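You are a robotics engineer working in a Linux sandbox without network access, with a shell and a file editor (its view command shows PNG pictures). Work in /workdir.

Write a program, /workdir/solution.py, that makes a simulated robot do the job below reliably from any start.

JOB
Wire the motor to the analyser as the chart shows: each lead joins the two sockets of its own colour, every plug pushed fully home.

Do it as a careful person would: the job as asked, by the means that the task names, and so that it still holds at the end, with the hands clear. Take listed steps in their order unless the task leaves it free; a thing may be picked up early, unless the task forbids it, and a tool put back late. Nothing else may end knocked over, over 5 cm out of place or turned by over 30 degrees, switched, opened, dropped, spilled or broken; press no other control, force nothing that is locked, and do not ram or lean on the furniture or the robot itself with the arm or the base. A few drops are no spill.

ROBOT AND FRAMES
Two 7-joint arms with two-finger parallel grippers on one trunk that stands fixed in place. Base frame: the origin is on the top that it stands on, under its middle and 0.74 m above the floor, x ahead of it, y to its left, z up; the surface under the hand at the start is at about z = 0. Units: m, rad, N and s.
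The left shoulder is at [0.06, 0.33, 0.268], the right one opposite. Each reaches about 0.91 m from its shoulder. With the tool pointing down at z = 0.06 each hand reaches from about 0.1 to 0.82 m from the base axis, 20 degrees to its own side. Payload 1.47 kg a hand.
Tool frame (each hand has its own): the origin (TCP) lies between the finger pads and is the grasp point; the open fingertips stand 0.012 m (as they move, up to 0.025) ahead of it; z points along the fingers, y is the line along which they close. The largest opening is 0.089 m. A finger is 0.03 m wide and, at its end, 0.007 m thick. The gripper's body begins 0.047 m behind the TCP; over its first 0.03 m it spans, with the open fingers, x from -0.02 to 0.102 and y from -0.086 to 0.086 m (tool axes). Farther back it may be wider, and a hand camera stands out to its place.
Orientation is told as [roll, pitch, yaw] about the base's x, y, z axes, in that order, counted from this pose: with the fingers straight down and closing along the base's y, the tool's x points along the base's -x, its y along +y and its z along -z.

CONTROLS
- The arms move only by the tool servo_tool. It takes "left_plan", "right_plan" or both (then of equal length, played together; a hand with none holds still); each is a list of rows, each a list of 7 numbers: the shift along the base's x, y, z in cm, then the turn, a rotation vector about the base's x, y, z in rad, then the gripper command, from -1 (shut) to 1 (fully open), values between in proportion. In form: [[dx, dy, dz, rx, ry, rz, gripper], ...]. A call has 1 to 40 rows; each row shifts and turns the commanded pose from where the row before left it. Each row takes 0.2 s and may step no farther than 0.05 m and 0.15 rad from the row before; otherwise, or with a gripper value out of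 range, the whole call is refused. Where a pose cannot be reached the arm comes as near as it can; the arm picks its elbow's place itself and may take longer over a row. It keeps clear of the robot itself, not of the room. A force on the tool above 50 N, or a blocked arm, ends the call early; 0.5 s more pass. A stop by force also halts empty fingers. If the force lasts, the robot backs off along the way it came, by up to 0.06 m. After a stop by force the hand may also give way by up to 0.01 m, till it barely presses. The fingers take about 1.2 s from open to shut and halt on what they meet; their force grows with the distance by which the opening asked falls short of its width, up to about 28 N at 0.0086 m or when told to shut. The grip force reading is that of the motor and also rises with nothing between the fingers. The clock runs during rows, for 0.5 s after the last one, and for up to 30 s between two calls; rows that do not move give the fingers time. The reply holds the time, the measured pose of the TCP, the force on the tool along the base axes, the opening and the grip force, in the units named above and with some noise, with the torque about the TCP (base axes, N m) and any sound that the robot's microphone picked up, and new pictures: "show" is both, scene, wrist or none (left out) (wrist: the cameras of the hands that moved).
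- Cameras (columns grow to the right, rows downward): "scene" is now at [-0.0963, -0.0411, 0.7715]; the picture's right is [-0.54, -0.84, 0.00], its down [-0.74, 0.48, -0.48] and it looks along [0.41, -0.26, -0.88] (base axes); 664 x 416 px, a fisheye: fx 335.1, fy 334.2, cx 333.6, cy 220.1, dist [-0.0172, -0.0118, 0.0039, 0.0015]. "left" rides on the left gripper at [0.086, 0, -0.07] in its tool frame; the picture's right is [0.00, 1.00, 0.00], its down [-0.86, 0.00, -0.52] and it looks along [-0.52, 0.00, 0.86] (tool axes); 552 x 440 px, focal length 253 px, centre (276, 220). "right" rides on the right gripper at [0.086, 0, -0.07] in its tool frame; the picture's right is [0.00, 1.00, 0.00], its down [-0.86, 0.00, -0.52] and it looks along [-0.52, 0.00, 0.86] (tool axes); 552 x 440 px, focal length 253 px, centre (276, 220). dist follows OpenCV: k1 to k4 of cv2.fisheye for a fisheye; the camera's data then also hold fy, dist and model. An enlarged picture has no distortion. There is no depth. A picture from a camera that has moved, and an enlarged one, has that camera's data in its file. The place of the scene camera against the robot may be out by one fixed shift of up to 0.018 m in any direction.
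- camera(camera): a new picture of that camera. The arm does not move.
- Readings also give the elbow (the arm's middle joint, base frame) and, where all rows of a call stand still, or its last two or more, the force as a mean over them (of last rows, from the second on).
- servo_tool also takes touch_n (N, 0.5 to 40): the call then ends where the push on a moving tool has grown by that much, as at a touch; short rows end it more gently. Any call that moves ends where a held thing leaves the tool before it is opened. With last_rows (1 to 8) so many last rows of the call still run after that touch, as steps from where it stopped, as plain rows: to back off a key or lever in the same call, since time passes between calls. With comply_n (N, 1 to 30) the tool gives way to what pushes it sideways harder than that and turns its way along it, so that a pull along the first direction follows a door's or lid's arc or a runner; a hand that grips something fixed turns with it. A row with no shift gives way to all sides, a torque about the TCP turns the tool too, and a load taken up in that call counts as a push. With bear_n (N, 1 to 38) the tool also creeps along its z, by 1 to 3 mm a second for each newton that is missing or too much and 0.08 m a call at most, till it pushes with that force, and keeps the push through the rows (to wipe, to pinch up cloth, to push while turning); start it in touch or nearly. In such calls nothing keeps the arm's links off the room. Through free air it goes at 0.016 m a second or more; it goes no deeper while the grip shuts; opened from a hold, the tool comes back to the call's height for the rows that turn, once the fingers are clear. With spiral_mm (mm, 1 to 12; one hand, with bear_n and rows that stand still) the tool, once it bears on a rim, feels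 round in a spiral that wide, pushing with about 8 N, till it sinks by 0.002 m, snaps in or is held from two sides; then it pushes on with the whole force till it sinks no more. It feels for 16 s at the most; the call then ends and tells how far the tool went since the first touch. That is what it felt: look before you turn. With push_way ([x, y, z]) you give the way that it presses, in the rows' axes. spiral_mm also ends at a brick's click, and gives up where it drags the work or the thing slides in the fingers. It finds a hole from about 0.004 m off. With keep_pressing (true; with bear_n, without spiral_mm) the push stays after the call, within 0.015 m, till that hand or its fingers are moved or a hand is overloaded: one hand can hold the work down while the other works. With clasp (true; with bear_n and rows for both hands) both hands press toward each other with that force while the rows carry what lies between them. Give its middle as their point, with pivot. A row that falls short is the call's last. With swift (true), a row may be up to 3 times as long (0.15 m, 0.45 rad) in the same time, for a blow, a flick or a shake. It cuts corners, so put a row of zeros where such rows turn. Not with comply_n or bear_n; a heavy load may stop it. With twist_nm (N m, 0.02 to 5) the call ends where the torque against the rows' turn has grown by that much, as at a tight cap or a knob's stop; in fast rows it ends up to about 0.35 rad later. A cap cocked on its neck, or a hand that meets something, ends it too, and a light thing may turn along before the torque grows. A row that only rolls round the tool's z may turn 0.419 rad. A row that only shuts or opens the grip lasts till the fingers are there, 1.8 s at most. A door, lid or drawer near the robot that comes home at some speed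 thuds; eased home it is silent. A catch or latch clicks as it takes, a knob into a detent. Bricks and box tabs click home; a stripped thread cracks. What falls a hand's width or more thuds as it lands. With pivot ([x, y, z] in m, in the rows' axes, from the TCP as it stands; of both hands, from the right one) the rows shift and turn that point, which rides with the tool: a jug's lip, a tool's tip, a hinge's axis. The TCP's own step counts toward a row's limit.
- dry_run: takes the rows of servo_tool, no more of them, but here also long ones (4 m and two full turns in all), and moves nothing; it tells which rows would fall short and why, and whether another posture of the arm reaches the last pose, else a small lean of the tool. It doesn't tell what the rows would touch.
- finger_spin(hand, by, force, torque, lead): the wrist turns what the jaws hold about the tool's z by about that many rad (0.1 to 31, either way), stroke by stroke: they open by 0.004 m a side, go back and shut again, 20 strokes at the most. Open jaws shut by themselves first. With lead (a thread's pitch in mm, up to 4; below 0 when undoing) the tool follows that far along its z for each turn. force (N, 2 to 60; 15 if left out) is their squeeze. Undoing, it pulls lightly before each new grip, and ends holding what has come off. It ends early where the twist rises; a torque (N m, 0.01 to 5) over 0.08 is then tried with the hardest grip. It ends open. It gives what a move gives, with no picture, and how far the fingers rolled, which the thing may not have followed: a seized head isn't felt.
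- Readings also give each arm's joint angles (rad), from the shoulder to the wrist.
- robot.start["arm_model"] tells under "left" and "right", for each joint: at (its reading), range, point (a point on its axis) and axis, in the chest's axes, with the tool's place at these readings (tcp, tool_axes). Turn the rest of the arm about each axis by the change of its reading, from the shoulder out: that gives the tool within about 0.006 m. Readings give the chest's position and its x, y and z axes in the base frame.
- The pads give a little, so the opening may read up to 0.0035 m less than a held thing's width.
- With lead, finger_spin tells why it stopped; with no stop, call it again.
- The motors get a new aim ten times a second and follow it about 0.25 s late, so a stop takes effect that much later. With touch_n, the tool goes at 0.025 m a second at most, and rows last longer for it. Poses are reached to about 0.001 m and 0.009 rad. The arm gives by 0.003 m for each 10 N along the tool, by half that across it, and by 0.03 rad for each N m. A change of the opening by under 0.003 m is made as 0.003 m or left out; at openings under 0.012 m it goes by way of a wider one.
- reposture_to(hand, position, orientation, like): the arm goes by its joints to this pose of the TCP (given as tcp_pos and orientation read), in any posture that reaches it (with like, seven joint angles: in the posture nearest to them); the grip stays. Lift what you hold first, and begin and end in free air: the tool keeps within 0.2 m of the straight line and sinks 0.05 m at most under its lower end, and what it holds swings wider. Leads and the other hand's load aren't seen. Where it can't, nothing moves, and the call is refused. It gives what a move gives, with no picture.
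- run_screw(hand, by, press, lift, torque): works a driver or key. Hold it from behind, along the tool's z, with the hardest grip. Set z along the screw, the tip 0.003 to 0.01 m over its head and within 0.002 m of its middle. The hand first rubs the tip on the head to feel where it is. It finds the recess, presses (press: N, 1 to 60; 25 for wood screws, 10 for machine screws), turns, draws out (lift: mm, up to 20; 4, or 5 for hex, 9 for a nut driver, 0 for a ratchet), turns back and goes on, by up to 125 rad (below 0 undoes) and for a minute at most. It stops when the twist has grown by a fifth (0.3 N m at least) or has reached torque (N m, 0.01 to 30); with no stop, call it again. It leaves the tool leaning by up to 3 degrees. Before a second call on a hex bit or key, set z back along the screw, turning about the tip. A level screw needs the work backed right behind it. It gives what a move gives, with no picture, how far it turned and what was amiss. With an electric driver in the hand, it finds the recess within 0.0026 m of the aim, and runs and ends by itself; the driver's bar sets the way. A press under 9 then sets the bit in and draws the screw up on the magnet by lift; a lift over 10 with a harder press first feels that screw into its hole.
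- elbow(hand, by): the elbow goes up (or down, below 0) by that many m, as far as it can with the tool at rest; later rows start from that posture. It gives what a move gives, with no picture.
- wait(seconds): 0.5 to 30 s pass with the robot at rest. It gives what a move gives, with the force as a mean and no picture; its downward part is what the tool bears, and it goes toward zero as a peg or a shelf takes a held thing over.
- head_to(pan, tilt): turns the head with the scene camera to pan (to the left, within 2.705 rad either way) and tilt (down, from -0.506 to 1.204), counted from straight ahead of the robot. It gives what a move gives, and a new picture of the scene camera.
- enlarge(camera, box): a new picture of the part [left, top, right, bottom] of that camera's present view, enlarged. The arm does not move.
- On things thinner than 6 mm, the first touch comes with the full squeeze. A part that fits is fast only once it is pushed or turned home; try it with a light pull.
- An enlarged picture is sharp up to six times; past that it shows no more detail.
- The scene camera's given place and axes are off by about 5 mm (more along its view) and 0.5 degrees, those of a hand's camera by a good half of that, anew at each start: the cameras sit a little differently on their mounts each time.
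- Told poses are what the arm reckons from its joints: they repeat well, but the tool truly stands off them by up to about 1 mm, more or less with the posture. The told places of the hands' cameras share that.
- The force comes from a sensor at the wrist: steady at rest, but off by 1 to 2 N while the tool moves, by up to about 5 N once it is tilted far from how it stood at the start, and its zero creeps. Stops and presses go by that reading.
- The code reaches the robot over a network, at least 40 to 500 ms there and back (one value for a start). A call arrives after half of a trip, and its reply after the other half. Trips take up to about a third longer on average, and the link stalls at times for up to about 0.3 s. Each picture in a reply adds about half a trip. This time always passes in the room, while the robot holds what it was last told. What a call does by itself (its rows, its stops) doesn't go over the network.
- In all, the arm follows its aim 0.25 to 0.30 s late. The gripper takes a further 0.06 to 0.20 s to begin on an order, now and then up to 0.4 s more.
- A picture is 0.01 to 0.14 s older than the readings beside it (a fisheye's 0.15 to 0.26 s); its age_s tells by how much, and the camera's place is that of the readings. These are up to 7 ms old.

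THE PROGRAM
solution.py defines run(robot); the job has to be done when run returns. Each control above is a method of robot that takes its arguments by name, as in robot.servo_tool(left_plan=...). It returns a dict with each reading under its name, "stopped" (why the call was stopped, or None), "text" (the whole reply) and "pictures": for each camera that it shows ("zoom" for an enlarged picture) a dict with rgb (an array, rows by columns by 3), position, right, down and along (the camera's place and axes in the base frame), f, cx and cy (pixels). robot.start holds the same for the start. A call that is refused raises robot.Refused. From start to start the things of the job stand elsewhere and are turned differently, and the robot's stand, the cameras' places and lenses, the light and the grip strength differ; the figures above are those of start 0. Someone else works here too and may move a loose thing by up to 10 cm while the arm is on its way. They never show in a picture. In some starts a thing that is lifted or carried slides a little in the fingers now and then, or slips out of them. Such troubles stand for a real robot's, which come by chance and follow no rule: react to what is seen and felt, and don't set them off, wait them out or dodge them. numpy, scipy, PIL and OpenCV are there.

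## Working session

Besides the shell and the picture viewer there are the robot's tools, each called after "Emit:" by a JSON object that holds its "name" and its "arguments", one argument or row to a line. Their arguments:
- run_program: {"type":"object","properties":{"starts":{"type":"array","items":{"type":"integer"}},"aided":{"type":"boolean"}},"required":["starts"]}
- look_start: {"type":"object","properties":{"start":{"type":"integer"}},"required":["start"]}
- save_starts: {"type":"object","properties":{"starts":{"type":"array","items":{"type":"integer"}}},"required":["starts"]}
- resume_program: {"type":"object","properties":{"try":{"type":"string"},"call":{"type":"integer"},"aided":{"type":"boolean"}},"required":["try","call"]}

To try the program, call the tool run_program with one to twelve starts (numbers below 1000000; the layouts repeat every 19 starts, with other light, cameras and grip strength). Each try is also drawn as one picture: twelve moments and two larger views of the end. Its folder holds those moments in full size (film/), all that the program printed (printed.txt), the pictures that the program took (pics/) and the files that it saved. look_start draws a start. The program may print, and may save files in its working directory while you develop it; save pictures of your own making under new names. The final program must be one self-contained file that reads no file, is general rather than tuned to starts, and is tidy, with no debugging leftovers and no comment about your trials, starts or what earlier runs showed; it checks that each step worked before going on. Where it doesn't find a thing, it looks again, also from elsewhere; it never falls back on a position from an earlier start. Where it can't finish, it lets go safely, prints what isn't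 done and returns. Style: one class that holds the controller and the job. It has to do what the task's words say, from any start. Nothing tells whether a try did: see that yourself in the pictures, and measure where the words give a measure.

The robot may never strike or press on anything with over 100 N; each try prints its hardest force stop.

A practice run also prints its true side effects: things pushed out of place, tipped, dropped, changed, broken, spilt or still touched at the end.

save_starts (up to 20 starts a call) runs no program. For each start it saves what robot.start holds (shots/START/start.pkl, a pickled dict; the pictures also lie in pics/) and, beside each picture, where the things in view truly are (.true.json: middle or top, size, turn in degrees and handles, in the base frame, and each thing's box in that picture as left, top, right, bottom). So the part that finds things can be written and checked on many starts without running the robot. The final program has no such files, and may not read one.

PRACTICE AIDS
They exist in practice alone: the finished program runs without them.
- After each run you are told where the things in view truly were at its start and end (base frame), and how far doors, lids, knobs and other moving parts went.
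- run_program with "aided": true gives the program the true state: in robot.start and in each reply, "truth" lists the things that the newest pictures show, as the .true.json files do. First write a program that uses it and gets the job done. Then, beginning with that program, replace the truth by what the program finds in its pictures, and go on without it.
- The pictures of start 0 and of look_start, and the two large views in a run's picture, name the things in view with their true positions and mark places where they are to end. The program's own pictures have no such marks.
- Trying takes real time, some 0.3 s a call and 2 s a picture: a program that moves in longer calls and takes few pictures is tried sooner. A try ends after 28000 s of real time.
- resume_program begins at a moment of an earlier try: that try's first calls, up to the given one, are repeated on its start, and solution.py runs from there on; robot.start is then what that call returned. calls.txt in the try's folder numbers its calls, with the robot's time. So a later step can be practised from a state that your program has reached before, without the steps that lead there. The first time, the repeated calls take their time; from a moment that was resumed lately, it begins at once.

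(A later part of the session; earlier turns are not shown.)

```bash
cd /workdir; cat dev/parts/45*.py dev/parts/50*.py dev/parts/55*.py
```

```text
    # ------------------------------------------------------------------ the bench

    def find_room(self, view):
        """Takes the table's left and far edges for walls, and finds the chart's foot."""
        grid = level_grid((0.4, 0.05, 0), (0.6, 0.75), 0.004)
        green = paint(sample(view, grid), "green")
        top = cv2.morphologyEx(np.uint8(green > 0.5), cv2.MORPH_OPEN, np.ones((5, 5)))
        _, labels, stats, _ = cv2.connectedComponentsWithStats(top)
        points = grid[(labels > 0) & (stats[labels, cv2.CC_STAT_AREA] > 0.1 * top.sum())][:, :2]
        yaw = np.radians((cv2.minAreaRect(points.astype(np.float32))[2] + 45) % 90 - 45)
        axes = about(2, yaw)
        low, high = np.percentile(points @ axes[:2, :2], (0.3, 99.7), axis=0)
        self.table = box((*low, -1), (*high, 1), axes=axes)
        self.room = [box(*corners) for corners in POST_BOXES]
        self.room += [box((high[0], -2, -1), (3, 2, 2), axes=axes), box((-2, high[1], -1), (2, 3, 2), axes=axes)]
        w = CHART_HALF
        foot = stencil(0.004, (-0.02, 0.016, -w - 0.025, w + 0.025, -1), (0, 0.016, -w, w, 1))
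        score, yaws = search(paint(sample(view, grid), "white") - green, foot, np.radians(np.arange(-40, 41, 2)))
        cell = np.unravel_index(score.argmax(), score.shape)
        if score[cell] < 0.9:
            raise RuntimeError("the chart is not seen")
        board = about(2, yaws[cell]) @ about(1, CHART_LEAN)
        self.room.append(box((0, -w, 0), (0.1, w, CHART_LENGTH), grid[cell], board))

    def find_rig(self, view):
        """Finds the rig anew by its white blocks and coloured rings."""
        grid = level_grid((0.32, 0, FACE), (0.3, 0.42), 0.003)
        colours = sample(view, grid)
        blocks = stencil(0.003, (-0.07, 0.07, -0.155, 0.155, -1),
                         (-0.06, -0.02, 0.014, 0.142, 1), (-0.06, 0.058, -0.142, -0.012, 1))
        rings = stencil(0.003, (ROW - 0.016, ROW + 0.016, -0.14, 0.14, -1),
                        *((ROW - 0.007, ROW + 0.007, y - 0.007, y + 0.007, 1) for y in sum(ROUND_SOCKETS.values(), ())))
        best = -np.inf
        for yaw in np.radians(np.arange(-45, 46, 2.5)):
            score = search(paint(colours, "white"), blocks, [yaw])[0] + search(paint(colours, "vivid"), rings, [yaw])[0]
            if score.max() > best:
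                best, pose = score.max(), (grid[np.unravel_index(score.argmax(), score.shape)] - FACE * UP, about(2, yaw))
        if best < 0.6:
            raise RuntimeError("the rig is not seen")
        return pose

    def fit_rig(self, views, rig, reaches=NEAR):
        """The rig's pose fitted to views, and the best share of its marks that a view shows in place."""
        parts = rig_parts()
        x, shares = fit(lambda x: [(view, parts, nudged(rig, x)) for view in views],
                        [0.005, 0.005, 0.001, 0.003, 0.003, 0.02], reaches)
        return nudged(rig, x), max(shares)

    def calibrate(self, hand):
        """Finds how a hand's camera sits on its mount, from views of the rig from two sides."""
        origin, axes = self.rig
        views = []
        for turn in (0, np.pi, np.pi / 2, -np.pi / 2):
            row, yaw = origin + axes @ (ROW, 0, FACE), heading(axes[:, 0]) + turn
            if len(views) < 2 and (self.look_from(hand, row, yaw, 0.27) or self.look_from(hand, row, yaw, 0.33)):
                views.append(self.zoom(hand, origin + FACE * UP, 0.45))
        self.park(hand)
        if not views:
            raise RuntimeError("the %s hand gets no view of the rig" % hand)
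        found = [self.find_rig(view) for view in views]
        rig, parts = (np.mean([p for p, _ in found], 0), found[0][1]), rig_parts()

        def arrange(x):
            p, R = nudged(rig, np.r_[x[:2], 0, 0, 0, x[2]])
            return [(corrected(view, x[3:9]), parts, (p + slack, R)) for view, slack in zip(views, x[9:].reshape(-1, 3))]

        x, shares = fit(arrange, [0.01, 0.01, 0.05] + [0.003] * 3 + [0.005] * 3 + [0.0005] * 3 * len(views), ROUGH)
        if min(shares) < 0.3:
            raise RuntimeError("the %s hand's views of the rig disagree" % hand)
        self.mount_error[hand] += x[3:9]
        self.rig = nudged(rig, np.r_[x[:2], 0, 0, 0, x[2]])

    def overview(self, x=0.24):
        """Enlarged views of the left and the right half of the bench."""
        for hand in HANDS:
            self.park(hand)
        return [self.zoom("scene", np.array([x, y, 0]), 0.5) for y in (0.21, -0.21)]

    def survey(self):
        """Clears the view, finds the bench, sets the cameras right and reads the sockets' colours."""
        side = max((self.balls("left", self.joints("left"))[:, 1] + BALL_RADIUS).max(), 0.47) + 0.025
        self.room = self.room[:len(POST_BOXES)] + [box((-2, side, -1), (2, 3, 2))]
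        for hand in HANDS:
            self.park(hand)
        self.now = self.robot.head_to(pan=0, tilt=1.15)
        whole = self.see("scene")
        self.find_room(whole)
        self.rig = self.find_rig(whole)
        for hand in HANDS:
            self.calibrate(hand)
        whole, halves, parts = self.see("scene"), self.overview(), rig_parts()
        offset = np.r_[self.rig[0] - self.find_rig(whole)[0], 0, 0, 0]
        x, shares = fit(lambda x: [(corrected(view, offset + x), parts, self.rig) for view in halves],
                        [0.01] * 3 + [0.009] * 3, ROUGH)
        if np.linalg.norm(offset) > 0.04 or max(shares) < 0.3:
            raise RuntimeError("the rig has moved")
        self.mount_error["scene"] += offset + x
        self.find_room(corrected(whole, offset + x))
        self.read_sockets([corrected(view, offset + x) for view in halves])

    def read_sockets(self, views):
        origin, axes = self.rig
        for block, places in ROUND_SOCKETS.items():
            rings = np.array([solid((FACE, (ROW, y) + 0.0065 * circle(16))) for y in places]) @ axes.T + origin
            seen = {lead: sum(paint(sample(view, rings), lead).mean(1) for view in views) for lead in PHASES}
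            order = max(permutations(PHASES), key=lambda order: sum(seen[lead][k] for k, lead in enumerate(order)))
            if sum(seen[lead][k] > 0.2 for k, lead in enumerate(order)) < 2:
                raise RuntimeError("the sockets' colours are not seen")
            self.sockets.update({(lead, block): y for lead, y in zip(order, places)})
            self.sockets["black", block] = FLAT_SOCKETS[block]

    # ------------------------------------------------------------------ finding plugs

    def paint_map(self, view, lead):
        """A picture of the lead's paint, of pin metal and of thick spots of the paint, without what is known."""
        origin, axes = self.rig
        known = [box_corners(*b) for b in self.room[:len(POST_BOXES)] + self.room[-1:]]
        known += [origin + corners @ axes.T for corners, _ in rig_parts()]
        known += [box_corners(*box(*RIG_BOXES[-1], *self.rig))] + [box_corners(*b) for b in self.standing_plugs()]
        if view["camera"] in HANDS:
            known += [view["tcp"] + hull @ view["mount"].T for hull in finger_hulls(view["width"])]
        own = paint(view["image"], lead)
        metal = paint(view["image"], "silver" if lead == "black" else "gold") * (1 - own * (lead == "black"))
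        for corners in known:
            if ((corners - view["position"]) @ view["axes"][:, 2] > 0.01).all():
                cv2.fillConvexPoly(own, cv2.convexHull(project(view, corners).clip(-2e4, 2e4).astype(np.int32)), 0)
        pixel = max(view["position"][2], 0.1) / max(-view["axes"][2, 2], 0.7) / view["f"]
        near, wide = (cv2.GaussianBlur(own, (0, 0), blur / pixel) for blur in (0.0035, 0.012))
        return view, cv2.GaussianBlur(np.dstack([own, metal, near - 0.7 * wide]), (0, 0), 0.0005 / pixel)

    def guesses(self, views, lead, middle, half, heights):
        """Rough poses of loose plugs round a point, best first."""
        maps = [self.paint_map(view, lead) for view in views]
        plan = level_grid(middle * (1, 1, 0), half, 0.003)
        grid = np.stack([plan + z * UP for z in heights])
        thick = np.min([np.nan_to_num(sample(view, grid, colours)[..., 2]) for view, colours in maps], 0)
        cells = np.argwhere(thick > 0.3)
        spots, rank = grid[tuple(cells.T)], thick[tuple(cells.T)]
        tilts = (0, 0.33) if len(heights) == 1 else np.arange(-0.6, 1.3, 0.3)
        ways = np.array([(np.cos(yaw) * np.cos(tilt), np.sin(yaw) * np.cos(tilt), -np.sin(tilt))
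                         for yaw in np.arange(0, 2 * np.pi, 0.17) for tilt in tilts])
        rng = np.random.default_rng(0)
        free = (1, 1, len(heights) > 1)
        found = []
        while len(spots) and len(found) < 16:
            spot = spots[rank.argmax()]
            others = np.linalg.norm(spots - spot, axis=1) > 0.014
            spots, rank = spots[others], rank[others]
            first = ways[likeness(maps, lead, np.tile(spot, (len(ways), 1)), ways).argmax()]
            for way in (first, first * (-1, -1, 1)):
                place = spot
                for wobble in (1, 0.5, 0.25):
                    places = place + np.r_[[(0, 0, 0)], rng.normal(0, 0.004 * wobble, (150, 3))] * free
                    tried = unit(way + np.r_[[(0, 0, 0)], rng.normal(0, 0.25 * wobble, (150, 3))] * free)
                    score = likeness(maps, lead, places, tried)
                    place, way = places[score.argmax()], tried[score.argmax()]
                found.append((score.max(), (place + 0.012 * way, plug_axes(way))))
        return [pose for score, pose in sorted(found, key=lambda f: -f[0]) if score > 0.55]

    def measure(self, views, lead, pose, lying):
        """Fits a plug to the edges in views; older views may be off a little. Gives its pose and the share seen."""
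        parts = plug_parts(lead)

        def place(x):
            p, R = nudged(pose, x)
            return (np.r_[p[:2], rest_height(parts, R) + x[6]] if lying else p), R

        def arrange(x):
            p, R = place(x)
            return [(view, parts, (p + shift, R)) for view, shift in zip(views, np.r_[0, 0, 0, x[7:]].reshape(-1, 3))]

        spread = [0.01, 0.01, 0.01, 0.2, 0.2, 0.25 if lead == "black" else 0.1, 0.001]
        for view in views[1:]:
            spread += [0.001 if view["camera"] in HANDS else 0.003] * 3
        x, shares = fit(arrange, spread)
        return place(x), shares

    def loose_plugs(self, views, lead, middle, half, most=2):
        """The loose plugs of a lead round a point as (share of the outline seen, pose), best first."""
        found = []
        searches = [(views[:1], [0.0065])] + [(views[:2], np.arange(0.007, 0.15, 0.004))] * (len(views) > 1)
        for used, heights in searches:
            for p, R in self.guesses(used, lead, middle, half, heights)[:2 * most + 2]:
                if any(share > 0.6 and np.linalg.norm(p - pose[0]) < 0.026 for share, pose in found):
                    continue
                for roll in (0, np.pi / 2) if lead == "black" else (0,):
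                    pose, shares = self.measure(used, lead, (p, R @ about(2, roll)), len(used) == 1)
                    found.append((np.mean(shares), pose))
                    if found[-1][0] > 0.6:
                        break
            if sum(share > 0.6 for share, _ in found) >= most:
                break
        distinct = []
        for share, (p, R) in sorted(found, key=lambda f: -f[0]):
            body = p - 0.012 * R[:, 2]
            if share > 0.3 and all(np.linalg.norm(body - q + 0.012 * S[:, 2]) > 0.011 for _, (q, S) in distinct):
                distinct.append((share, (p, R)))
        return distinct[:most]

    # ------------------------------------------------------------------ planning

    def finger_room(self, tool, opening, boxes):
        """Room between the fingers at a pose and the table or boxes."""
        local = np.vstack([(FINGER_BALLS[:, :3] + (0, opening / 2, 0)) * (1, side, 1) for side in (-1, 1)])
        centres = tool[0] + local @ tool[1].T
        return (np.minimum(box_gap(centres, boxes), centres[:, 2]) - np.tile(FINGER_BALLS[:, 3], 2)).min()

    def grip_for(self, lead, plug, slant):
        """How to hold a plug from behind with the fingers short of its shoulder: tool pose and opening, or None."""
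        level = plug_axes(plug[1][:, 2])
        roll = heading(level.T @ plug[1][:, 0]) if lead == "black" else 0.0
        quarters = np.round(roll / (np.pi / 2))
        axes = level @ about(2, np.clip(roll - quarters * np.pi / 2, -0.3, 0.3))
        width = 0.013 if lead != "black" else 0.012 if quarters % 2 else 0.017
        corners = PAD_CORNERS @ about(1, -slant).T
        back = corners[1, 2] + 0.0055 if slant < 1 else corners[:, 2].mean() + 0.013
        others = [box((-0.007, -0.0085, -0.03), (0.007, 0.0085, 0.006), *pose)
                  for poses in self.loose.values() for pose in poses if np.linalg.norm(pose[0] - plug[0]) > 0.012]
        for spare in (0.016, 0.008):
            for depth in np.arange(0.005 if slant < 1 else 0.002, -0.0016, -0.0005):
                tool = plug[0] + axes @ (-corners[:, 0].min() - depth, 0, -back), axes @ about(1, -slant)
                if self.finger_room(tool, width + spare, self.obstacles() + others) > 0.0008:
                    held = inverse(tool)[0] + tool[1].T @ plug[0], about(1, slant) @ about(2, quarters * np.pi / 2)
                    return SimpleNamespace(tool=tool, held=held, width=width, opening=width + spare)
        return None

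    def approach(self, tool):
        """Poses that lead from a grip back to free air."""
        p, R = tool
        near = p + 0.025 * UP - 0.015 * R[:, 2]
        far = near - 0.04 * R[:, 2]
        return [(near, R), (np.r_[far[:2], max(far[2], CORD_HEIGHT + 0.035)], R)]

    def seats(self, socket):
        """Poses that a plug may have in a socket, the one with the gripper behind the row first."""
        p, R = self.socket_pose(socket)
        swings = (0, np.pi) if socket[0] == "black" else (0, 0.3, -0.3, 0.6, -0.6)
        return [(p, R @ about(2, swing) @ np.diag([1, -1, -1])) for swing in swings]

    def carry_ways(self, tool, end, anchor, rise):
        """Ways that lift what the tool holds and bring it over an end pose without winding the cord round the hand."""
        (p0, R0), (p1, R1) = tool, end
        short = turn_between(R0, R1)
        turns = [short] + [short - 2 * np.pi * unit(short)] * bool(np.linalg.norm(short) > 2)
        line = (p1 - p0) * (1, 1, 0)
        aside = unit(np.cross(UP, line))
        middles = [(p0 + p1) / 2]
        if anchor is not None and 0 < (anchor - p0) @ line < line @ line:
            off = (p0 - anchor) @ aside
            middles = [anchor + aside * side * max(side * off, 0.05) for side in np.copysign(1, off) * np.array([1, -1])]
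        top = max(p0[2], p1[2]) + rise
        for middle in middles:
            for turn in turns:
                stops = (p0, 0), ((p0 + middle) / 2, 0.3), (middle, 0.65), (p1, 1)
                way = [(np.r_[p[:2], top], turned(turn * part) @ R0) for p, part in stops]
                way[0] = raised(tool, min(0.07, top - p0[2]))
                if anchor is not None:
                    winding = np.unwrap([wrapped(heading(anchor - p) - heading(-R[:, 0]))
                                         for p, R in [tool] + steps(way, 0.02, 0.3)])
                    if abs(winding[-1]) > 3.0:
                        continue
                yield way

    def onward(self, hand, postures, tool, grip, socket, anchor):
        """For postures that hold a plug, the most room on a way to the socket; and the best of those ways."""
        room, best = np.full(len(postures), -1.0), None
        for seat in self.seats(socket):
            end = joined(seat, inverse(grip.held))
            if self.finger_room(end, grip.width + 0.003, self.standing_plugs()) < -0.001:
                continue
            for way in self.carry_ways(tool, end, anchor, 0.09):
                spare = self.trace(hand, postures, [tool, *way, end, *self.approach(end)])[1]
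                if spare.max() > room.max() + 0.002:
                    room, best = spare, (way, seat)
                if room.max() > AMPLE:
                    return room, best
        return room, best

    def reaches(self, lead, plug, slants, hands):
        """Each way to grip a plug: slant, grip, hand, its postures at the grip and in free air, and their room."""
        for slant in slants:
            grip = self.grip_for(lead, plug, slant)
            for hand in hands if grip else ():
                postures = self.postures(hand, *grip.tool, step=0.12)
                postures = postures[self.clearance(hand, postures) > 0]
                starts, spare = self.trace(hand, postures, [grip.tool, *self.approach(grip.tool)])
                spare = np.minimum(spare, self.free_air(hand, starts))
                if (spare > 0).any():
                    yield slant, grip, hand, postures[spare > 0], starts[spare > 0], spare[spare > 0]

    def stages(self, lead, plug, anchor, fixed):
        """Poses on the free table in which a plug can be gripped from behind, the least strained first."""
        places = level_grid((0.28, 0.02, 0.0065), (0.3, 0.48), 0.03).reshape(-1, 3)
        round_it = places[:, None] + np.c_[0.028 * circle(12), np.zeros(12)] * np.array([1, 0.5] * 6)[:, None]
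        free = (box_gap(places, self.obstacles()) > 0.035) & (box_gap(places, [self.table]) < -0.04)
        if self.bench is not None:
            free &= np.min([paint(sample(self.bench, round_it), "green").min(1)], 0) > 0.3
        places, yaws = np.repeat(places[free], 16, 0), np.tile(np.arange(16) * np.pi / 8, free.sum())
        axes = about(2, yaws) @ plug_axes(np.array([1.0, 0, 0]))
        tool = self.grip_for(lead, (np.array([0.3, 0, 1.0]), plug_axes(np.array([1.0, 0, 0]))), SLANTS[0])
        hand = np.vstack([HAND_BALLS, [0, 0, -0.18, 0.06], [0, 0, -0.26, 0.08]])
        local = (hand[:, :3] - tool.held[0]) @ tool.held[1]
        balls = places[:, None] + local @ np.swapaxes(axes, 1, 2)
        room = (box_gap(balls, self.obstacles()) - hand[:, 3]).min(1)
        to_anchor = (anchor - places + 0.06 * axes[:, :, 2]) * (1, 1, 0)
        bend = np.arccos(np.clip(-(unit(to_anchor) * axes[:, :, 2]).sum(1), -1, 1))
        span = np.linalg.norm(to_anchor, axis=1)
        strain = np.linalg.norm(places - plug[0], axis=1) + 0.04 * np.abs(wrapped(yaws - heading(plug[1][:, 2])))
        strain += (0.08 * bend + np.abs(span - 0.16)) * fixed - 2 * np.minimum(room, 0.04)
        good = np.flatnonzero((room > 0.015) & ((span < 0.21) | (not fixed)))
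        chosen = []
        for k in good[np.argsort(strain[good])]:
            if all(np.linalg.norm(places[k] - places[j]) + 0.1 * abs(wrapped(yaws[k] - yaws[j])) > 0.07 for j in chosen):
                chosen.append(k)
                yield places[k], axes[k]

    def plan(self, lead, plug, socket, anchor, hands, fixed):
        """How to fetch a plug for a socket: straight from behind, or from above and by way of a better place."""
        best = None

        def offer(room, **choice):
            nonlocal best
            k = self.easiest(hand, starts, 3 * room).argmax()
            if room[k] > (best.room + 0.002 if best else 0):
                best = SimpleNamespace(hand=hand, slant=slant, start=starts[k], room=room[k], **choice)
            return best and best.room > AMPLE

        for slant, grip, hand, postures, starts, spare in self.reaches(lead, plug, SLANTS, hands):
            if offer(np.minimum(spare, self.onward(hand, postures, grip.tool, grip, socket, anchor)[0]), stage=None):
                return best
        options = list(self.reaches(lead, plug, STEEP, hands))[:3]
        for stage, _ in zip(self.stages(lead, plug, anchor, fixed), range(25)):
            second = self.grip_for(lead, stage, SLANTS[0])
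            for slant, grip, hand, postures, starts, spare in options if second else ():
                down = joined(stage, inverse(grip.held))
                for way in self.carry_ways(grip.tool, down, None, 0.07):
                    ends, room = self.trace(hand, postures, [grip.tool, *way, down, second.tool])
                    room = np.minimum(room, spare)
                    if room.max() > 0:
                        room[room > 0] = np.minimum(room[room > 0], self.onward(
                            hand, ends[room > 0], second.tool, second, socket, anchor)[0])
                        if offer(room, stage=stage):
                            return best
        return best
```

```bash
cd /workdir; cat dev/parts/60*.py dev/parts/70*.py; cat dev/devrun.py dev/data.py show.py build.sh; cat solution.py
```

```text
    # ------------------------------------------------------------------ handling a plug

    def spot(self, hand, lead, guess, overview):
        """Finds a plug again from free air, with the hand's camera and the overview that showed it."""
        views = [self.zoom(hand, guess[0], 0.2), overview]
        pose, shares = self.measure(views, lead, guess, False)
        if shares[0] < 0.5 or min(shares) < 0.3:
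            found = self.loose_plugs(views, lead, guess[0], (0.1, 0.1))
            if not found:
                raise RuntimeError("the %s plug is not where it was seen" % lead)
            pose = min(found, key=lambda f: np.linalg.norm(f[1][0] - guess[0]))[1]
        return pose

    def track(self, hand, lead, guess):
        """Follows a plug from close by."""
        view = self.zoom(hand, guess[0] - 0.01 * guess[1][:, 2], 0.11)
        lying = guess[0][2] - rest_height(plug_parts(lead), guess[1]) < 0.005
        pose, (share,) = self.measure([view], lead, guess, lying)
        if share < 0.5:
            for other, rough in self.loose_plugs([view], lead, guess[0], (0.04, 0.04)):
                if other > share + 0.05 and np.linalg.norm(rough[0] - guess[0]) < 0.03:
                    pose, share = rough, other
        if share < 0.25:
            raise RuntimeError("the %s plug is lost from sight" % lead)
        return pose

    def settle(self, hand, lead, plug, slant):
        """Sets the open fingers beside a plug, following it if it gives way, and shuts them. Gives the grip."""
        for attempt in range(4):
            plug = self.track(hand, lead, plug)
            p, R = self.pose(hand)
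            skew = wrapped(heading(R[:, 1]) - heading(plug_axes(plug[1][:, 2])[:, 1]))
            between = abs((plug[0] - p) @ R[:, 2]) < 0.04 and (plug[0] - p) @ R[:, 0] > -0.02
            if between and abs(skew) < 0.45:
                pivot = plug[0] - 0.018 * plug[1][:, 2]
                plug = pivot + about(2, skew) @ (plug[0] - pivot), about(2, skew) @ plug[1]
            grip = self.grip_for(lead, plug, slant)
            if grip is None:
                raise RuntimeError("no room for the fingers at the %s plug" % lead)
            miss = (grip.tool[0] - p) @ plug[1]
            if (np.abs(miss) < (0.0015, 0.003, 0.0012)).all() and np.linalg.norm(turn_between(R, grip.tool[1])) < 0.12:
                break
            if attempt == 3:
                raise RuntimeError("the fingers do not get beside the %s plug" % lead)
            self.glide(hand, raised(grip.tool, 0.003), grip.tool, pace=0.003, touch=7)
        self.set_opening(hand, 0.0)
        if not 0.0105 < self.width(hand) < (0.0185 if lead == "black" else 0.0148):
            raise RuntimeError("the fingers have not shut on the %s plug" % lead)
        place = joined(inverse(self.pose(hand)), plug)
        pitch = np.arctan2(place[1][0, 2], place[1][2, 2])
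        roll = np.pi / 2 if lead == "black" and self.width(hand) < 0.0145 else 0.0
        grip.width, grip.held = self.width(hand), (place[0] * (1, 0, 1), about(1, pitch) @ about(2, roll))
        return grip

    def look_in_hand(self, hand, lead, grip, view):
        """Measures anew how the held plug sits in the fingers."""
        parts, tool = plug_parts(lead), self.pose(hand)
        pivot = grip.held[0] - 0.018 * grip.held[1][:, 2]
        free = about(1, np.arctan2(grip.held[1][0, 2], grip.held[1][2, 2]))

        def held(x):
            turn = turned(free @ x[3:])
            return pivot + free @ x[:3] + turn @ (grip.held[0] - pivot), turn @ grip.held[1]

        x, (share,) = fit(lambda x: [(view, parts, joined(tool, held(x)))], [0.0007, 0.001, 0.003, 0.02, 0.05, 0.02])
        if share < 0.2:
            raise RuntimeError("the %s plug is not seen in the fingers" % lead)
        grip.held = held(x)

    def carry(self, hand, way):
        if self.glide(hand, *way, pace=0.02, touch=12):
            raise RuntimeError("the lead is caught")

    def restage(self, hand, lead, grip, stage):
        """Lays the held plug down and, with the fingers still round it, turns to hold it from behind."""
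        tool, down = self.pose(hand), joined(stage, inverse(grip.held))
        ways = [[*way, raised(down, 0.012)] for way in self.carry_ways(tool, down, None, 0.07)]
        last = self.grip_for(lead, stage, SLANTS[0]).tool
        self.carry(hand, max(ways, key=lambda way: self.trace(hand, self.joints(hand), [tool, *way, last])[1][0]))
        self.glide(hand, down, pace=0.002, touch=4)
        self.set_opening(hand, grip.width + 0.008)
        start = np.arctan2(grip.held[1][0, 2], grip.held[1][2, 2])
        self.glide(hand, *(raised(self.grip_for(lead, stage, slant).tool, 0.002)
                           for slant in np.linspace(start, SLANTS[0], 6)), pace=0.012)
        return self.settle(hand, lead, stage, SLANTS[0])

    def insert(self, hand, lead, grip, socket, seat):
        """Aims the held plug at its socket by sight, finds the hole and pushes the plug home."""
        rig, reaches = self.rig, ROUGH
        place = joined(inverse(rig), seat)

        def tool_at(gap):
            return joined(raised(joined(rig, place), PIN[lead] + gap), inverse(grip.held))

        def depth():
            return tool_at(0)[0][2] - self.pose(hand)[0][2]

        for attempt in range(3):
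            for gap in (0.016, 0.005):
                self.glide(hand, tool_at(gap), pace=0.005, touch=8)
                view = self.zoom(hand, joined(rig, place)[0] + 0.02 * UP, 0.12)
                rig, share = self.fit_rig([view], rig, reaches)
                if share < 0.15:
                    raise RuntimeError("the socket is not seen")
                self.look_in_hand(hand, lead, grip, view)
                reaches = NEAR
            self.snapped = False
            self.glide(hand, tool_at(0.003), pace=0.002)
            self.glide(hand, tool_at(-PIN[lead]), pace=0.0007, touch=9)
            if depth() < 0.0035:
                self.play(hand, [np.zeros(6)] * 10, bear_n=12, spiral_mm=4, push_way=[0, 0, -1])
            if depth() > 0.0035:
                break
            self.shift(hand, 0.01 * UP, pace=0.004)
        else:
            raise RuntimeError("the %s plug does not find its socket" % lead)
        for push in (25, 34):
            self.shift(hand, -(PIN[lead] - depth() + 0.012) * UP, pace=0.0007, touch=push)
            if self.snapped:
                break
        if not self.snapped and depth() < PIN[lead] - 0.002:
            raise RuntimeError("the %s plug does not go home" % lead)
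        self.set_opening(hand, grip.width + 0.006)
        self.plugged.append(socket)

    def withdraw(self, hand):
        """Takes the empty hand back up to free air."""
        p, R = tool = self.pose(hand)
        if self.free_air(hand, self.joints(hand)) < 0:
            ways = [self.approach(tool), [raised(tool, max(CORD_HEIGHT + 0.04 - p[2], 0.03))]]
            self.glide(hand, *max(ways, key=lambda way: min(self.trace(hand, self.joints(hand), [tool, *way])[1][0], 0)))

    # ------------------------------------------------------------------ the job

    def take_stock(self):
        """Checks the rig's place and finds the loose plugs. Gives the views that show them."""
        views = self.overview()
        self.bench = self.see("scene")
        rig, share = self.fit_rig(views, self.rig)
        if share < 0.3:
            rig, share = self.fit_rig(views, self.find_rig(self.bench), ROUGH)
        if np.linalg.norm(rig[0] - self.rig[0]) > 0.003:
            self.rig = rig[0] * (1, 1, 0), about(2, heading(rig[1][:, 0]))
        self.loose, self.shown_by = {}, {}
        for lead in LEADS:
            wanted = 2 - sum(socket[0] == lead for socket in self.plugged)
            found = [(share, pose, view) for view in views if wanted
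                     for share, pose in self.loose_plugs([view], lead, np.array([0.25, 0, 0]), (0.32, 0.52), wanted)]
            self.loose[lead], self.shown_by[lead] = [], []
            for share, pose, view in sorted(found, key=lambda f: -f[0]):
                if len(self.loose[lead]) < wanted and all(np.linalg.norm(pose[0] - p) > 0.015 for p, _ in self.loose[lead]):
                    self.loose[lead].append(pose)
                    self.shown_by[lead].append(view)

    def wire(self, lead):
        """Puts one more plug of a lead into its socket."""
        self.take_stock()
        plugs = self.loose[lead]
        if not plugs:
            raise RuntimeError("no loose %s plug is seen" % lead)
        sides = [((p - self.rig[0]) @ self.rig[1])[1] for p, _ in plugs]
        k = int(np.argmin(np.abs(sides)))
        done = [socket for socket in self.plugged if socket[0] == lead]
        if done:
            socket, anchor = (lead, "motor" if done[0][1] == "analyser" else "analyser"), self.socket_pose(done[0])[0]
        else:
            socket = lead, "motor" if np.mean(sides) > 0 else "analyser"
            anchor = plugs[1 - k][0] if len(plugs) > 1 else plugs[k][0] - 0.1 * plugs[k][1][:, 2]
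        plug, hands = plugs[k], HANDS[::1 if plugs[k][0][1] > 0 else -1]
        for attempt in range(3):
            plan = self.plan(lead, plug, socket, anchor, hands, bool(done))
            if plan is None:
                raise RuntimeError("the %s plug cannot be reached" % lead)
            hand = plan.hand
            self.park(HANDS[hand == "left"])
            self.travel(hand, plan.start)
            guess, plug = plug, self.spot(hand, lead, plug, self.shown_by[lead][k])
            plugs[k] = plug
            if np.linalg.norm(plug[0] - guess[0]) < 0.012 and plug[1][:, 2] @ guess[1][:, 2] > 0.98:
                break
        grip = self.grip_for(lead, plug, plan.slant)
        if grip is None:
            raise RuntimeError("no room for the fingers at the %s plug" % lead)
        self.set_opening(hand, grip.opening)
        near, far = self.approach(grip.tool)
        self.glide(hand, far, near)
        grip = self.settle(hand, lead, plug, plan.slant)
        if plan.stage:
            grip = self.restage(hand, lead, grip, plan.stage)
        room, best = self.onward(hand, self.joints(hand)[None], self.pose(hand), grip, socket, anchor)
        if room[0] < -0.004:
            raise RuntimeError("no way to the socket")
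        self.carry(hand, best[0])
        self.insert(hand, lead, grip, socket, best[1])
        self.withdraw(hand)

    def recover(self):
        for hand in HANDS:
            if self.opening[hand] == 0:
                self.set_opening(hand, self.width(hand) + 0.01)
            self.withdraw(hand)

    def run(self):
        self.survey()
        for lead in LEADS:
            failures = 0
            while sum(socket[0] == lead for socket in self.plugged) < 2 and failures < 2:
                try:
                    self.wire(lead)
                except RuntimeError as problem:
                    print(problem)
                    failures += 1
                    self.recover()
        for hand in HANDS:
            self.park(hand)


def run(robot):
    Wiring(robot).run()
"Wraps the job with logging; never part of the final program."
import sys,pickle,time,os,glob,traceback,json
import job
from job import *
np.set_printoptions(precision=4,suppress=True,linewidth=200)
class Proxy:
    def __init__(s,r,n=0): s.r=r; s.n=n; s.start=r.start; s.Refused=r.Refused; s.truth=None; s.known={}
    def __getattr__(s,k):
        f=getattr(s.r,k)
        def g(**a):
            s.n+=1; o=f(**a)
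            if o.get('truth'): s.truth=o['truth']
            if o.get('stopped') and 'as much as' not in o['stopped']: print('   #%d stop: %s'%(s.n,o['stopped'][:110]))
            h=[l for l in o['text'].split('\n') if 'heard' in l]
            if h: print('   #%d %s'%(s.n,h))
            return o
        return g
def ps(pose):
    p,R=pose; return '[%.4f %.4f %.4f] h%.0f t%.1f r%.0f'%(*p,np.degrees(heading(R[:,2])),np.degrees(-np.arcsin(R[2,2])),np.degrees(heading(plug_axes(R[:,2]).T@R[:,0])))
def hs(h): return '[%.1f %.1f %.1f] b%.1f'%(*(h[0]@h[1]*1000),np.degrees(np.arctan2(h[1][0,2],h[1][2,2])))
class Dev(Wiring):
    def say(s,*a): print('#%d t%.0f'%(s.robot.n,s.now['t']),*a,flush=True)
    def true(s,lead,pose):
        T=[t for t in (s.robot.truth or []) if 'plug' in t['name'] and t['name'].startswith(lead.replace('black','sensor'))]
        if not T: return ''
        c=pose[0]-pose[1][:,2]*(0.0125 if lead=='black' else 0.01); t=min(T,key=lambda t:np.linalg.norm(c-t['centre']))
        return '| err %s true yaw%.0f tilt%.0f'%(((c-t['centre'])*1000).round(1),t['yaw']+90,90-t['tilt'])
    def as_view(s,camera,picture):
        v=super().as_view(camera,picture); v['n']=getattr(s.robot,'n',0)
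        pickle.dump(dict({k:x for k,x in v.items() if k not in('image','rgb')},truth=s.robot.truth),open('v%04d.pkl'%v['n'],'wb')); return v
    def dump(s,tag):
        st={k:v for k,v in s.__dict__.items() if k not in('robot','now','bench','shown_by','last_view')}
        st['last_view']={k:dict(v,image=np.zeros(v['image'].shape,np.uint8),rgb=None) for k,v in s.last_view.items()}
        pickle.dump((st,{k:v for k,v in s.now.items() if k!='pictures'}),open('s%04d.pkl'%s.robot.n,'wb')); s.say('==',tag)
    def calibrate(s,h): super().calibrate(h); s.say('cal',h,s.mount_error[h],s.rig[0])
    def wire(s,lead):
        s.now=s.robot.wait(seconds=0.5); s.dump(lead)
        if s.robot.n>=LIMIT[0] or len(s.plugged)>=LIMIT[1]: raise KeyboardInterrupt
        try: super().wire(lead)
        except RuntimeError as e:
            s.say('FAIL',e,[f.name+':%d'%f.lineno for f in traceback.extract_tb(e.__traceback__)][1:]); s.see('scene'); raise
    def take_stock(s,*a):
        t=time.process_time(); r=super().take_stock(*a); s.say('stock',{k:len(v) for k,v in s.loose.items()},'%.1fs'%(time.process_time()-t)); return r
    def plan(s,lead,plug,socket,*a):
        t=time.process_time(); r=super().plan(lead,plug,socket,*a)
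        s.say('plan',socket,ps(plug),s.true(lead,plug),r and (r.hand,round(np.degrees(r.slant)),round(r.room*1000),r.stage and ps(r.stage)),'%.1fs'%(time.process_time()-t)); return r
    def measure(s,*a,**k): r=super().measure(*a,**k); s.sh=np.round(r[1],2); return r
    def spot(s,hand,lead,*a): r=super().spot(hand,lead,*a); s.say('spot',ps(r),s.sh,s.true(lead,r)); return r
    def track(s,hand,lead,*a): r=super().track(hand,lead,*a); s.say('track',ps(r),s.sh,s.true(lead,r)); return r
    def settle(s,hand,lead,*a): r=super().settle(hand,lead,*a); s.say('gripped w%.4f'%r.width,hs(r.held),s.pose(hand)[0]); return r
    def carry(s,hand,way): r=super().carry(hand,way); s.see('scene'); s.say('carried w%.4f'%s.width(hand),s.force(hand)); return r
    def fit_rig(s,*a,**k): r=super().fit_rig(*a,**k); s.lastrig=r; return r
    def look_in_hand(s,hand,lead,grip,view):
        r=super().look_in_hand(hand,lead,grip,view); P=joined(s.pose(hand),grip.held)
        s.say('held',hs(grip.held),s.true(lead,P),'rig',((s.lastrig[0][0]-s.rig[0])*1000).round(1),round(s.lastrig[1],2)); return r
    def play(s,hand,rows,**o):
        r=super().play(hand,rows,**o)
        if o.get('touch_n',0)>=9 and o['touch_n']!=12 or 'spiral_mm' in o: s.say('  push',o,s.pose(hand)[0],s.force(hand),bool(r))
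        return r
    def insert(s,hand,lead,grip,socket,seat):
        r=super().insert(hand,lead,grip,socket,seat); s.zoom(hand,seat[0]+0.02*UP,0.12); s.say('IN',socket,s.true(lead,seat)); return r
LIMIT=[10**6,8]
def go(robot,resume=None,plugs=8):
    LIMIT[1]=plugs
    if resume:
        st,now=pickle.load(open(glob.glob('/workdir/runs/%s*/s%04d.pkl'%resume)[0],'rb'))
        w=Dev.__new__(Dev); w.__dict__.update(st); w.robot=Proxy(robot,resume[1]); w.now=now; w.survey=lambda:None; w.shown_by={}; w.bench=None
        w.dump=lambda tag,d=w.dump:(w.__dict__.pop('survey',0),w.__dict__.pop('dump',0),d(tag))
    else: w=Dev(Proxy(robot))
    try: w.run()
    except KeyboardInterrupt:
        for h in HANDS: w.park(h)
        w.overview()
    w.say('end',w.plugged)
import sys,pickle,json,time,types,glob,os; sys.path[:0]=['/workdir/dev','/workdir']
from job import *
import job
from mont import mont
np.set_printoptions(precision=4,suppress=True,linewidth=200)
def W(s=0): return Wiring(types.SimpleNamespace(start=pickle.load(open(f'/workdir/shots/{s%19}/start.pkl','rb'))))
def truth(s): return json.load(open(f'/workdir/shots/{s%19}/pics/000_scene.true.json'))['things']
def load(f,cam='scene'):
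    p=json.load(open(f[:-4]+'.json')); p={k:(np.array(v) if isinstance(v,list) else v) for k,v in p.items()}
    p['rgb']=cv2.imread(f)[...,::-1].copy()
    v=dict(p,camera=cam,axes=np.column_stack([p['right'],p['down'],p['along']]),image=np.float32(p['rgb'])/255,mount=np.eye(3))
    if cam!='scene':
        c,s=np.cos(0.5435),np.sin(0.5435)
        v['mount']=v['axes']@np.array([[0,1,0],[-c,0,-s],[-s,0,c]]); v['tcp']=v['position']-v['mount']@CAMERA_PLACE; v['width']=0.03
    return v
def thaw(v): return dict(v,image=np.float32(v['rgb'])/255)
def draw(view,items,scale=1,crop=None,reach=None):
    im=cv2.resize(view['rgb'][...,::-1],None,fx=scale,fy=scale,interpolation=cv2.INTER_CUBIC); allp=[]
    for parts,pose in items:
        pts,n,k=outline(view,parts,pose); uv=project(view,pts@pose[1].T+pose[0])*scale; allp.append(uv)
        for u in uv:
            if np.abs(u).max()<1e4: cv2.circle(im,(int(u[0]),int(u[1])),1,(255,0,255),-1)
        if reach:
            _,_,f,st,_=edges(view,parts,pose,reach)
            for u,a in zip(f*scale,st):
                if a>0.3: cv2.circle(im,(int(u[0]),int(u[1])),1,(255,255,0),-1)
    if crop:
        c=np.vstack(allp).mean(0); im=cv2.getRectSubPix(im,(crop,crop),(float(c[0]),float(c[1])))
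    return im
def why(w,hand,q,floor=0.0):
    "name of the tightest constraint for one posture"
    b=w.balls(hand,q); mv=BALL_LINK>=2; c=b[mv]; r=(BALL_RADIUS+BALL_MARGIN)[mv]; L=BALL_LINK[mv]; out={}
    names=['post']*3+['wall']*(len(w.room)-4)+['chart']+['rig']*3+['plug']*9
    for n,bx in zip(names,w.obstacles()):
        g=box_gap(c,[bx])-r; out['%s%d'%(n,L[g.argmin()])]=min(g.min(),out.get('%s%d'%(n,L[g.argmin()]),1))
    o=HANDS[hand=='left']; ob=w.balls(o,w.joints(o)); out['arm']=(np.linalg.norm(c[:,None]-ob,axis=-1)-BALL_RADIUS-0.02-r[:,None]).min()
    g=c[:,2]-r; out['table%d'%L[g.argmin()]]=g.min()
    i,j=SELF_PAIRS; out['self']=(np.linalg.norm(b[i]-b[j],axis=-1)-BALL_RADIUS[i]-BALL_RADIUS[j]-0.01).min()
    lo,hi=w.limits[hand].T; e=np.minimum(q-lo,hi-q); out['q%d'%(e.argmin()+1)]=0.15*(e.min()-0.04)
    k=min(out,key=out.get); return k,out[k]
def whyway(w,hand,q,poses):
    worst=(why(w,hand,q),0); S=steps(poses,0.035,0.2)
    for n,(p,R) in enumerate(S):
        a=w.follow(hand,q,p,R); c=why(w,hand,a); sm=0.2*(0.55-np.abs(a-q).max()); q=a
        if sm<c[1]: c=('jump',sm)
        if c[1]<worst[0][1]: worst=(c,(n+1)/len(S))
        if c[1]<-0.03: break
    return '%s:%.0f@%.1f'%(worst[0][0],worst[0][1]*1000,worst[1])
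def rundir(run): return sorted(glob.glob('/workdir/runs/%s*'%run))[0]
def picfile(run,n):
    d=rundir(run); calls=[int(l.split()[0]) for l in open(d+'/calls.txt') if l.split()[3] in('head_to','camera','enlarge')]
    fs=[f for f in sorted(glob.glob(d+'/pics/*.png'),key=lambda f:int(os.path.basename(f).split('_')[0])) if '/000_' not in f]
    return dict(zip(calls[::-1],fs[::-1]))[n]
def V(run,n):
    v=pickle.load(open('%s/v%04d.pkl'%(rundir(run),n),'rb')); v['rgb']=cv2.imread(picfile(run,n))[...,::-1].copy(); return thaw(v)
def S(run,n):
    st,now=pickle.load(open('%s/s%04d.pkl'%(rundir(run),n),'rb')); w=Wiring.__new__(Wiring); w.__dict__.update(st); w.now=now; w.bench=None; return w
import sys; sys.path.insert(0,'/workdir/dev')
from data import *
ims=[]
for n in sys.argv[4:]:
    run=sys.argv[1]
    if ':' in n: run,n=n.split(':')
    im=cv2.imread(picfile(run,int(n))); k=float(sys.argv[3]); im=cv2.resize(im,None,fx=k,fy=k,interpolation=cv2.INTER_AREA); cv2.putText(im,n,(3,14),0,0.5,(255,0,255),2); ims.append(im)
mont(ims,'/workdir/tmp/m.png',int(sys.argv[2]),1)
#!/bin/sh
cat /workdir/dev/parts/*.py > /workdir/dev/job.py
import sys; sys.path.insert(0,'/workdir/dev')
from devrun import *
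def run(robot):
    st,now=pickle.load(open('/workdir/runs/016_start13/s0108.pkl','rb'))
    w=Wiring.__new__(Wiring); w.__dict__.update(st); w.robot=robot; h='left'; w.now=robot.wait(seconds=0.5); w.opening[h]=0
    def T():
        s=robot.camera(camera=h) if 0 else robot.servo_tool(left_plan=[[0]*6+[2*w.opening[h]/FULL_WIDTH-1]],show='wrist'); w.now=s
        return [(t['centre'],t['tilt']) for t in s['truth'] if t['name']=='orange phase plug' and t['centre'][2]>0.03]
    def go(pose,pace,touch=None):
        poses=[w.pose(h),pose]; way=poses[:1]+steps(poses,pace,0.02)
        return w.play(h,[np.r_[p1-p0,turn_between(R0,R1)] for (p0,R0),(p1,R1) in zip(way,way[1:])],**({'touch_n':touch} if touch else {}))
    p,R=w.pose(h); yaw=heading(R[:,0]); print(p,w.now[h+'_orientation'],T())
    R0=about(2,yaw)@np.diag([1,-1,-1])@about(1,-np.radians(35)); T0=(p+0.0005*UP,R0); A=about(2,yaw)
    tip=p-A@(0.0195,0,0)-0.0425*UP
    def regrip():
        w.set_opening(h,0.019); go(T0,0.002); w.set_opening(h,0)
    regrip()
    for roll,pitch in [(0,0),(0,2),(0,-2),(0,4),(0,-4),(1.5,0),(-1.5,0),(3,0)]:
        go(raised(T0,0.017),0.001); f=w.force(h); out=T()
        D=A@turned(np.radians([roll,pitch,0]))@A.T; c=tip+0.004*UP
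        P=(c+D@(T0[0]-c),D@R0)
        go(raised(P,0.017),0.002); tr=T(); w.snapped=False; log=[]
        go(raised(P,0.007),0.0007,9); log.append((round((w.pose(h)[0][2]-P[0][2])*1000,1)))
        for k in range(14):
            w.play(h,[np.r_[0,0,-0.0005,0,0,0]]*2+[np.zeros(6)]*1); log.append((round((w.pose(h)[0][2]-P[0][2])*1000,1),*w.force(h).tolist()))
            if w.snapped or w.force(h)[2]>23: break
        print(roll,pitch,'out',out[0][0][2],tr,'SNAP' if w.snapped else 'jam',log[0],log[-3:],T(),flush=True)
        if not w.snapped:
            w.play(h,[np.r_[0,0,0.002,0,0,0]]*3); w.set_opening(h,0.019); go(raised(T0,0.006),0.002); x=T(); w.set_opening(h,0)
            go(raised(T0,-0.008),0.0007,22); print('     retry',x,w.snapped,T())
        else: go(raised(w.pose(h),-0.008),0.0007,15)
        regrip()
```

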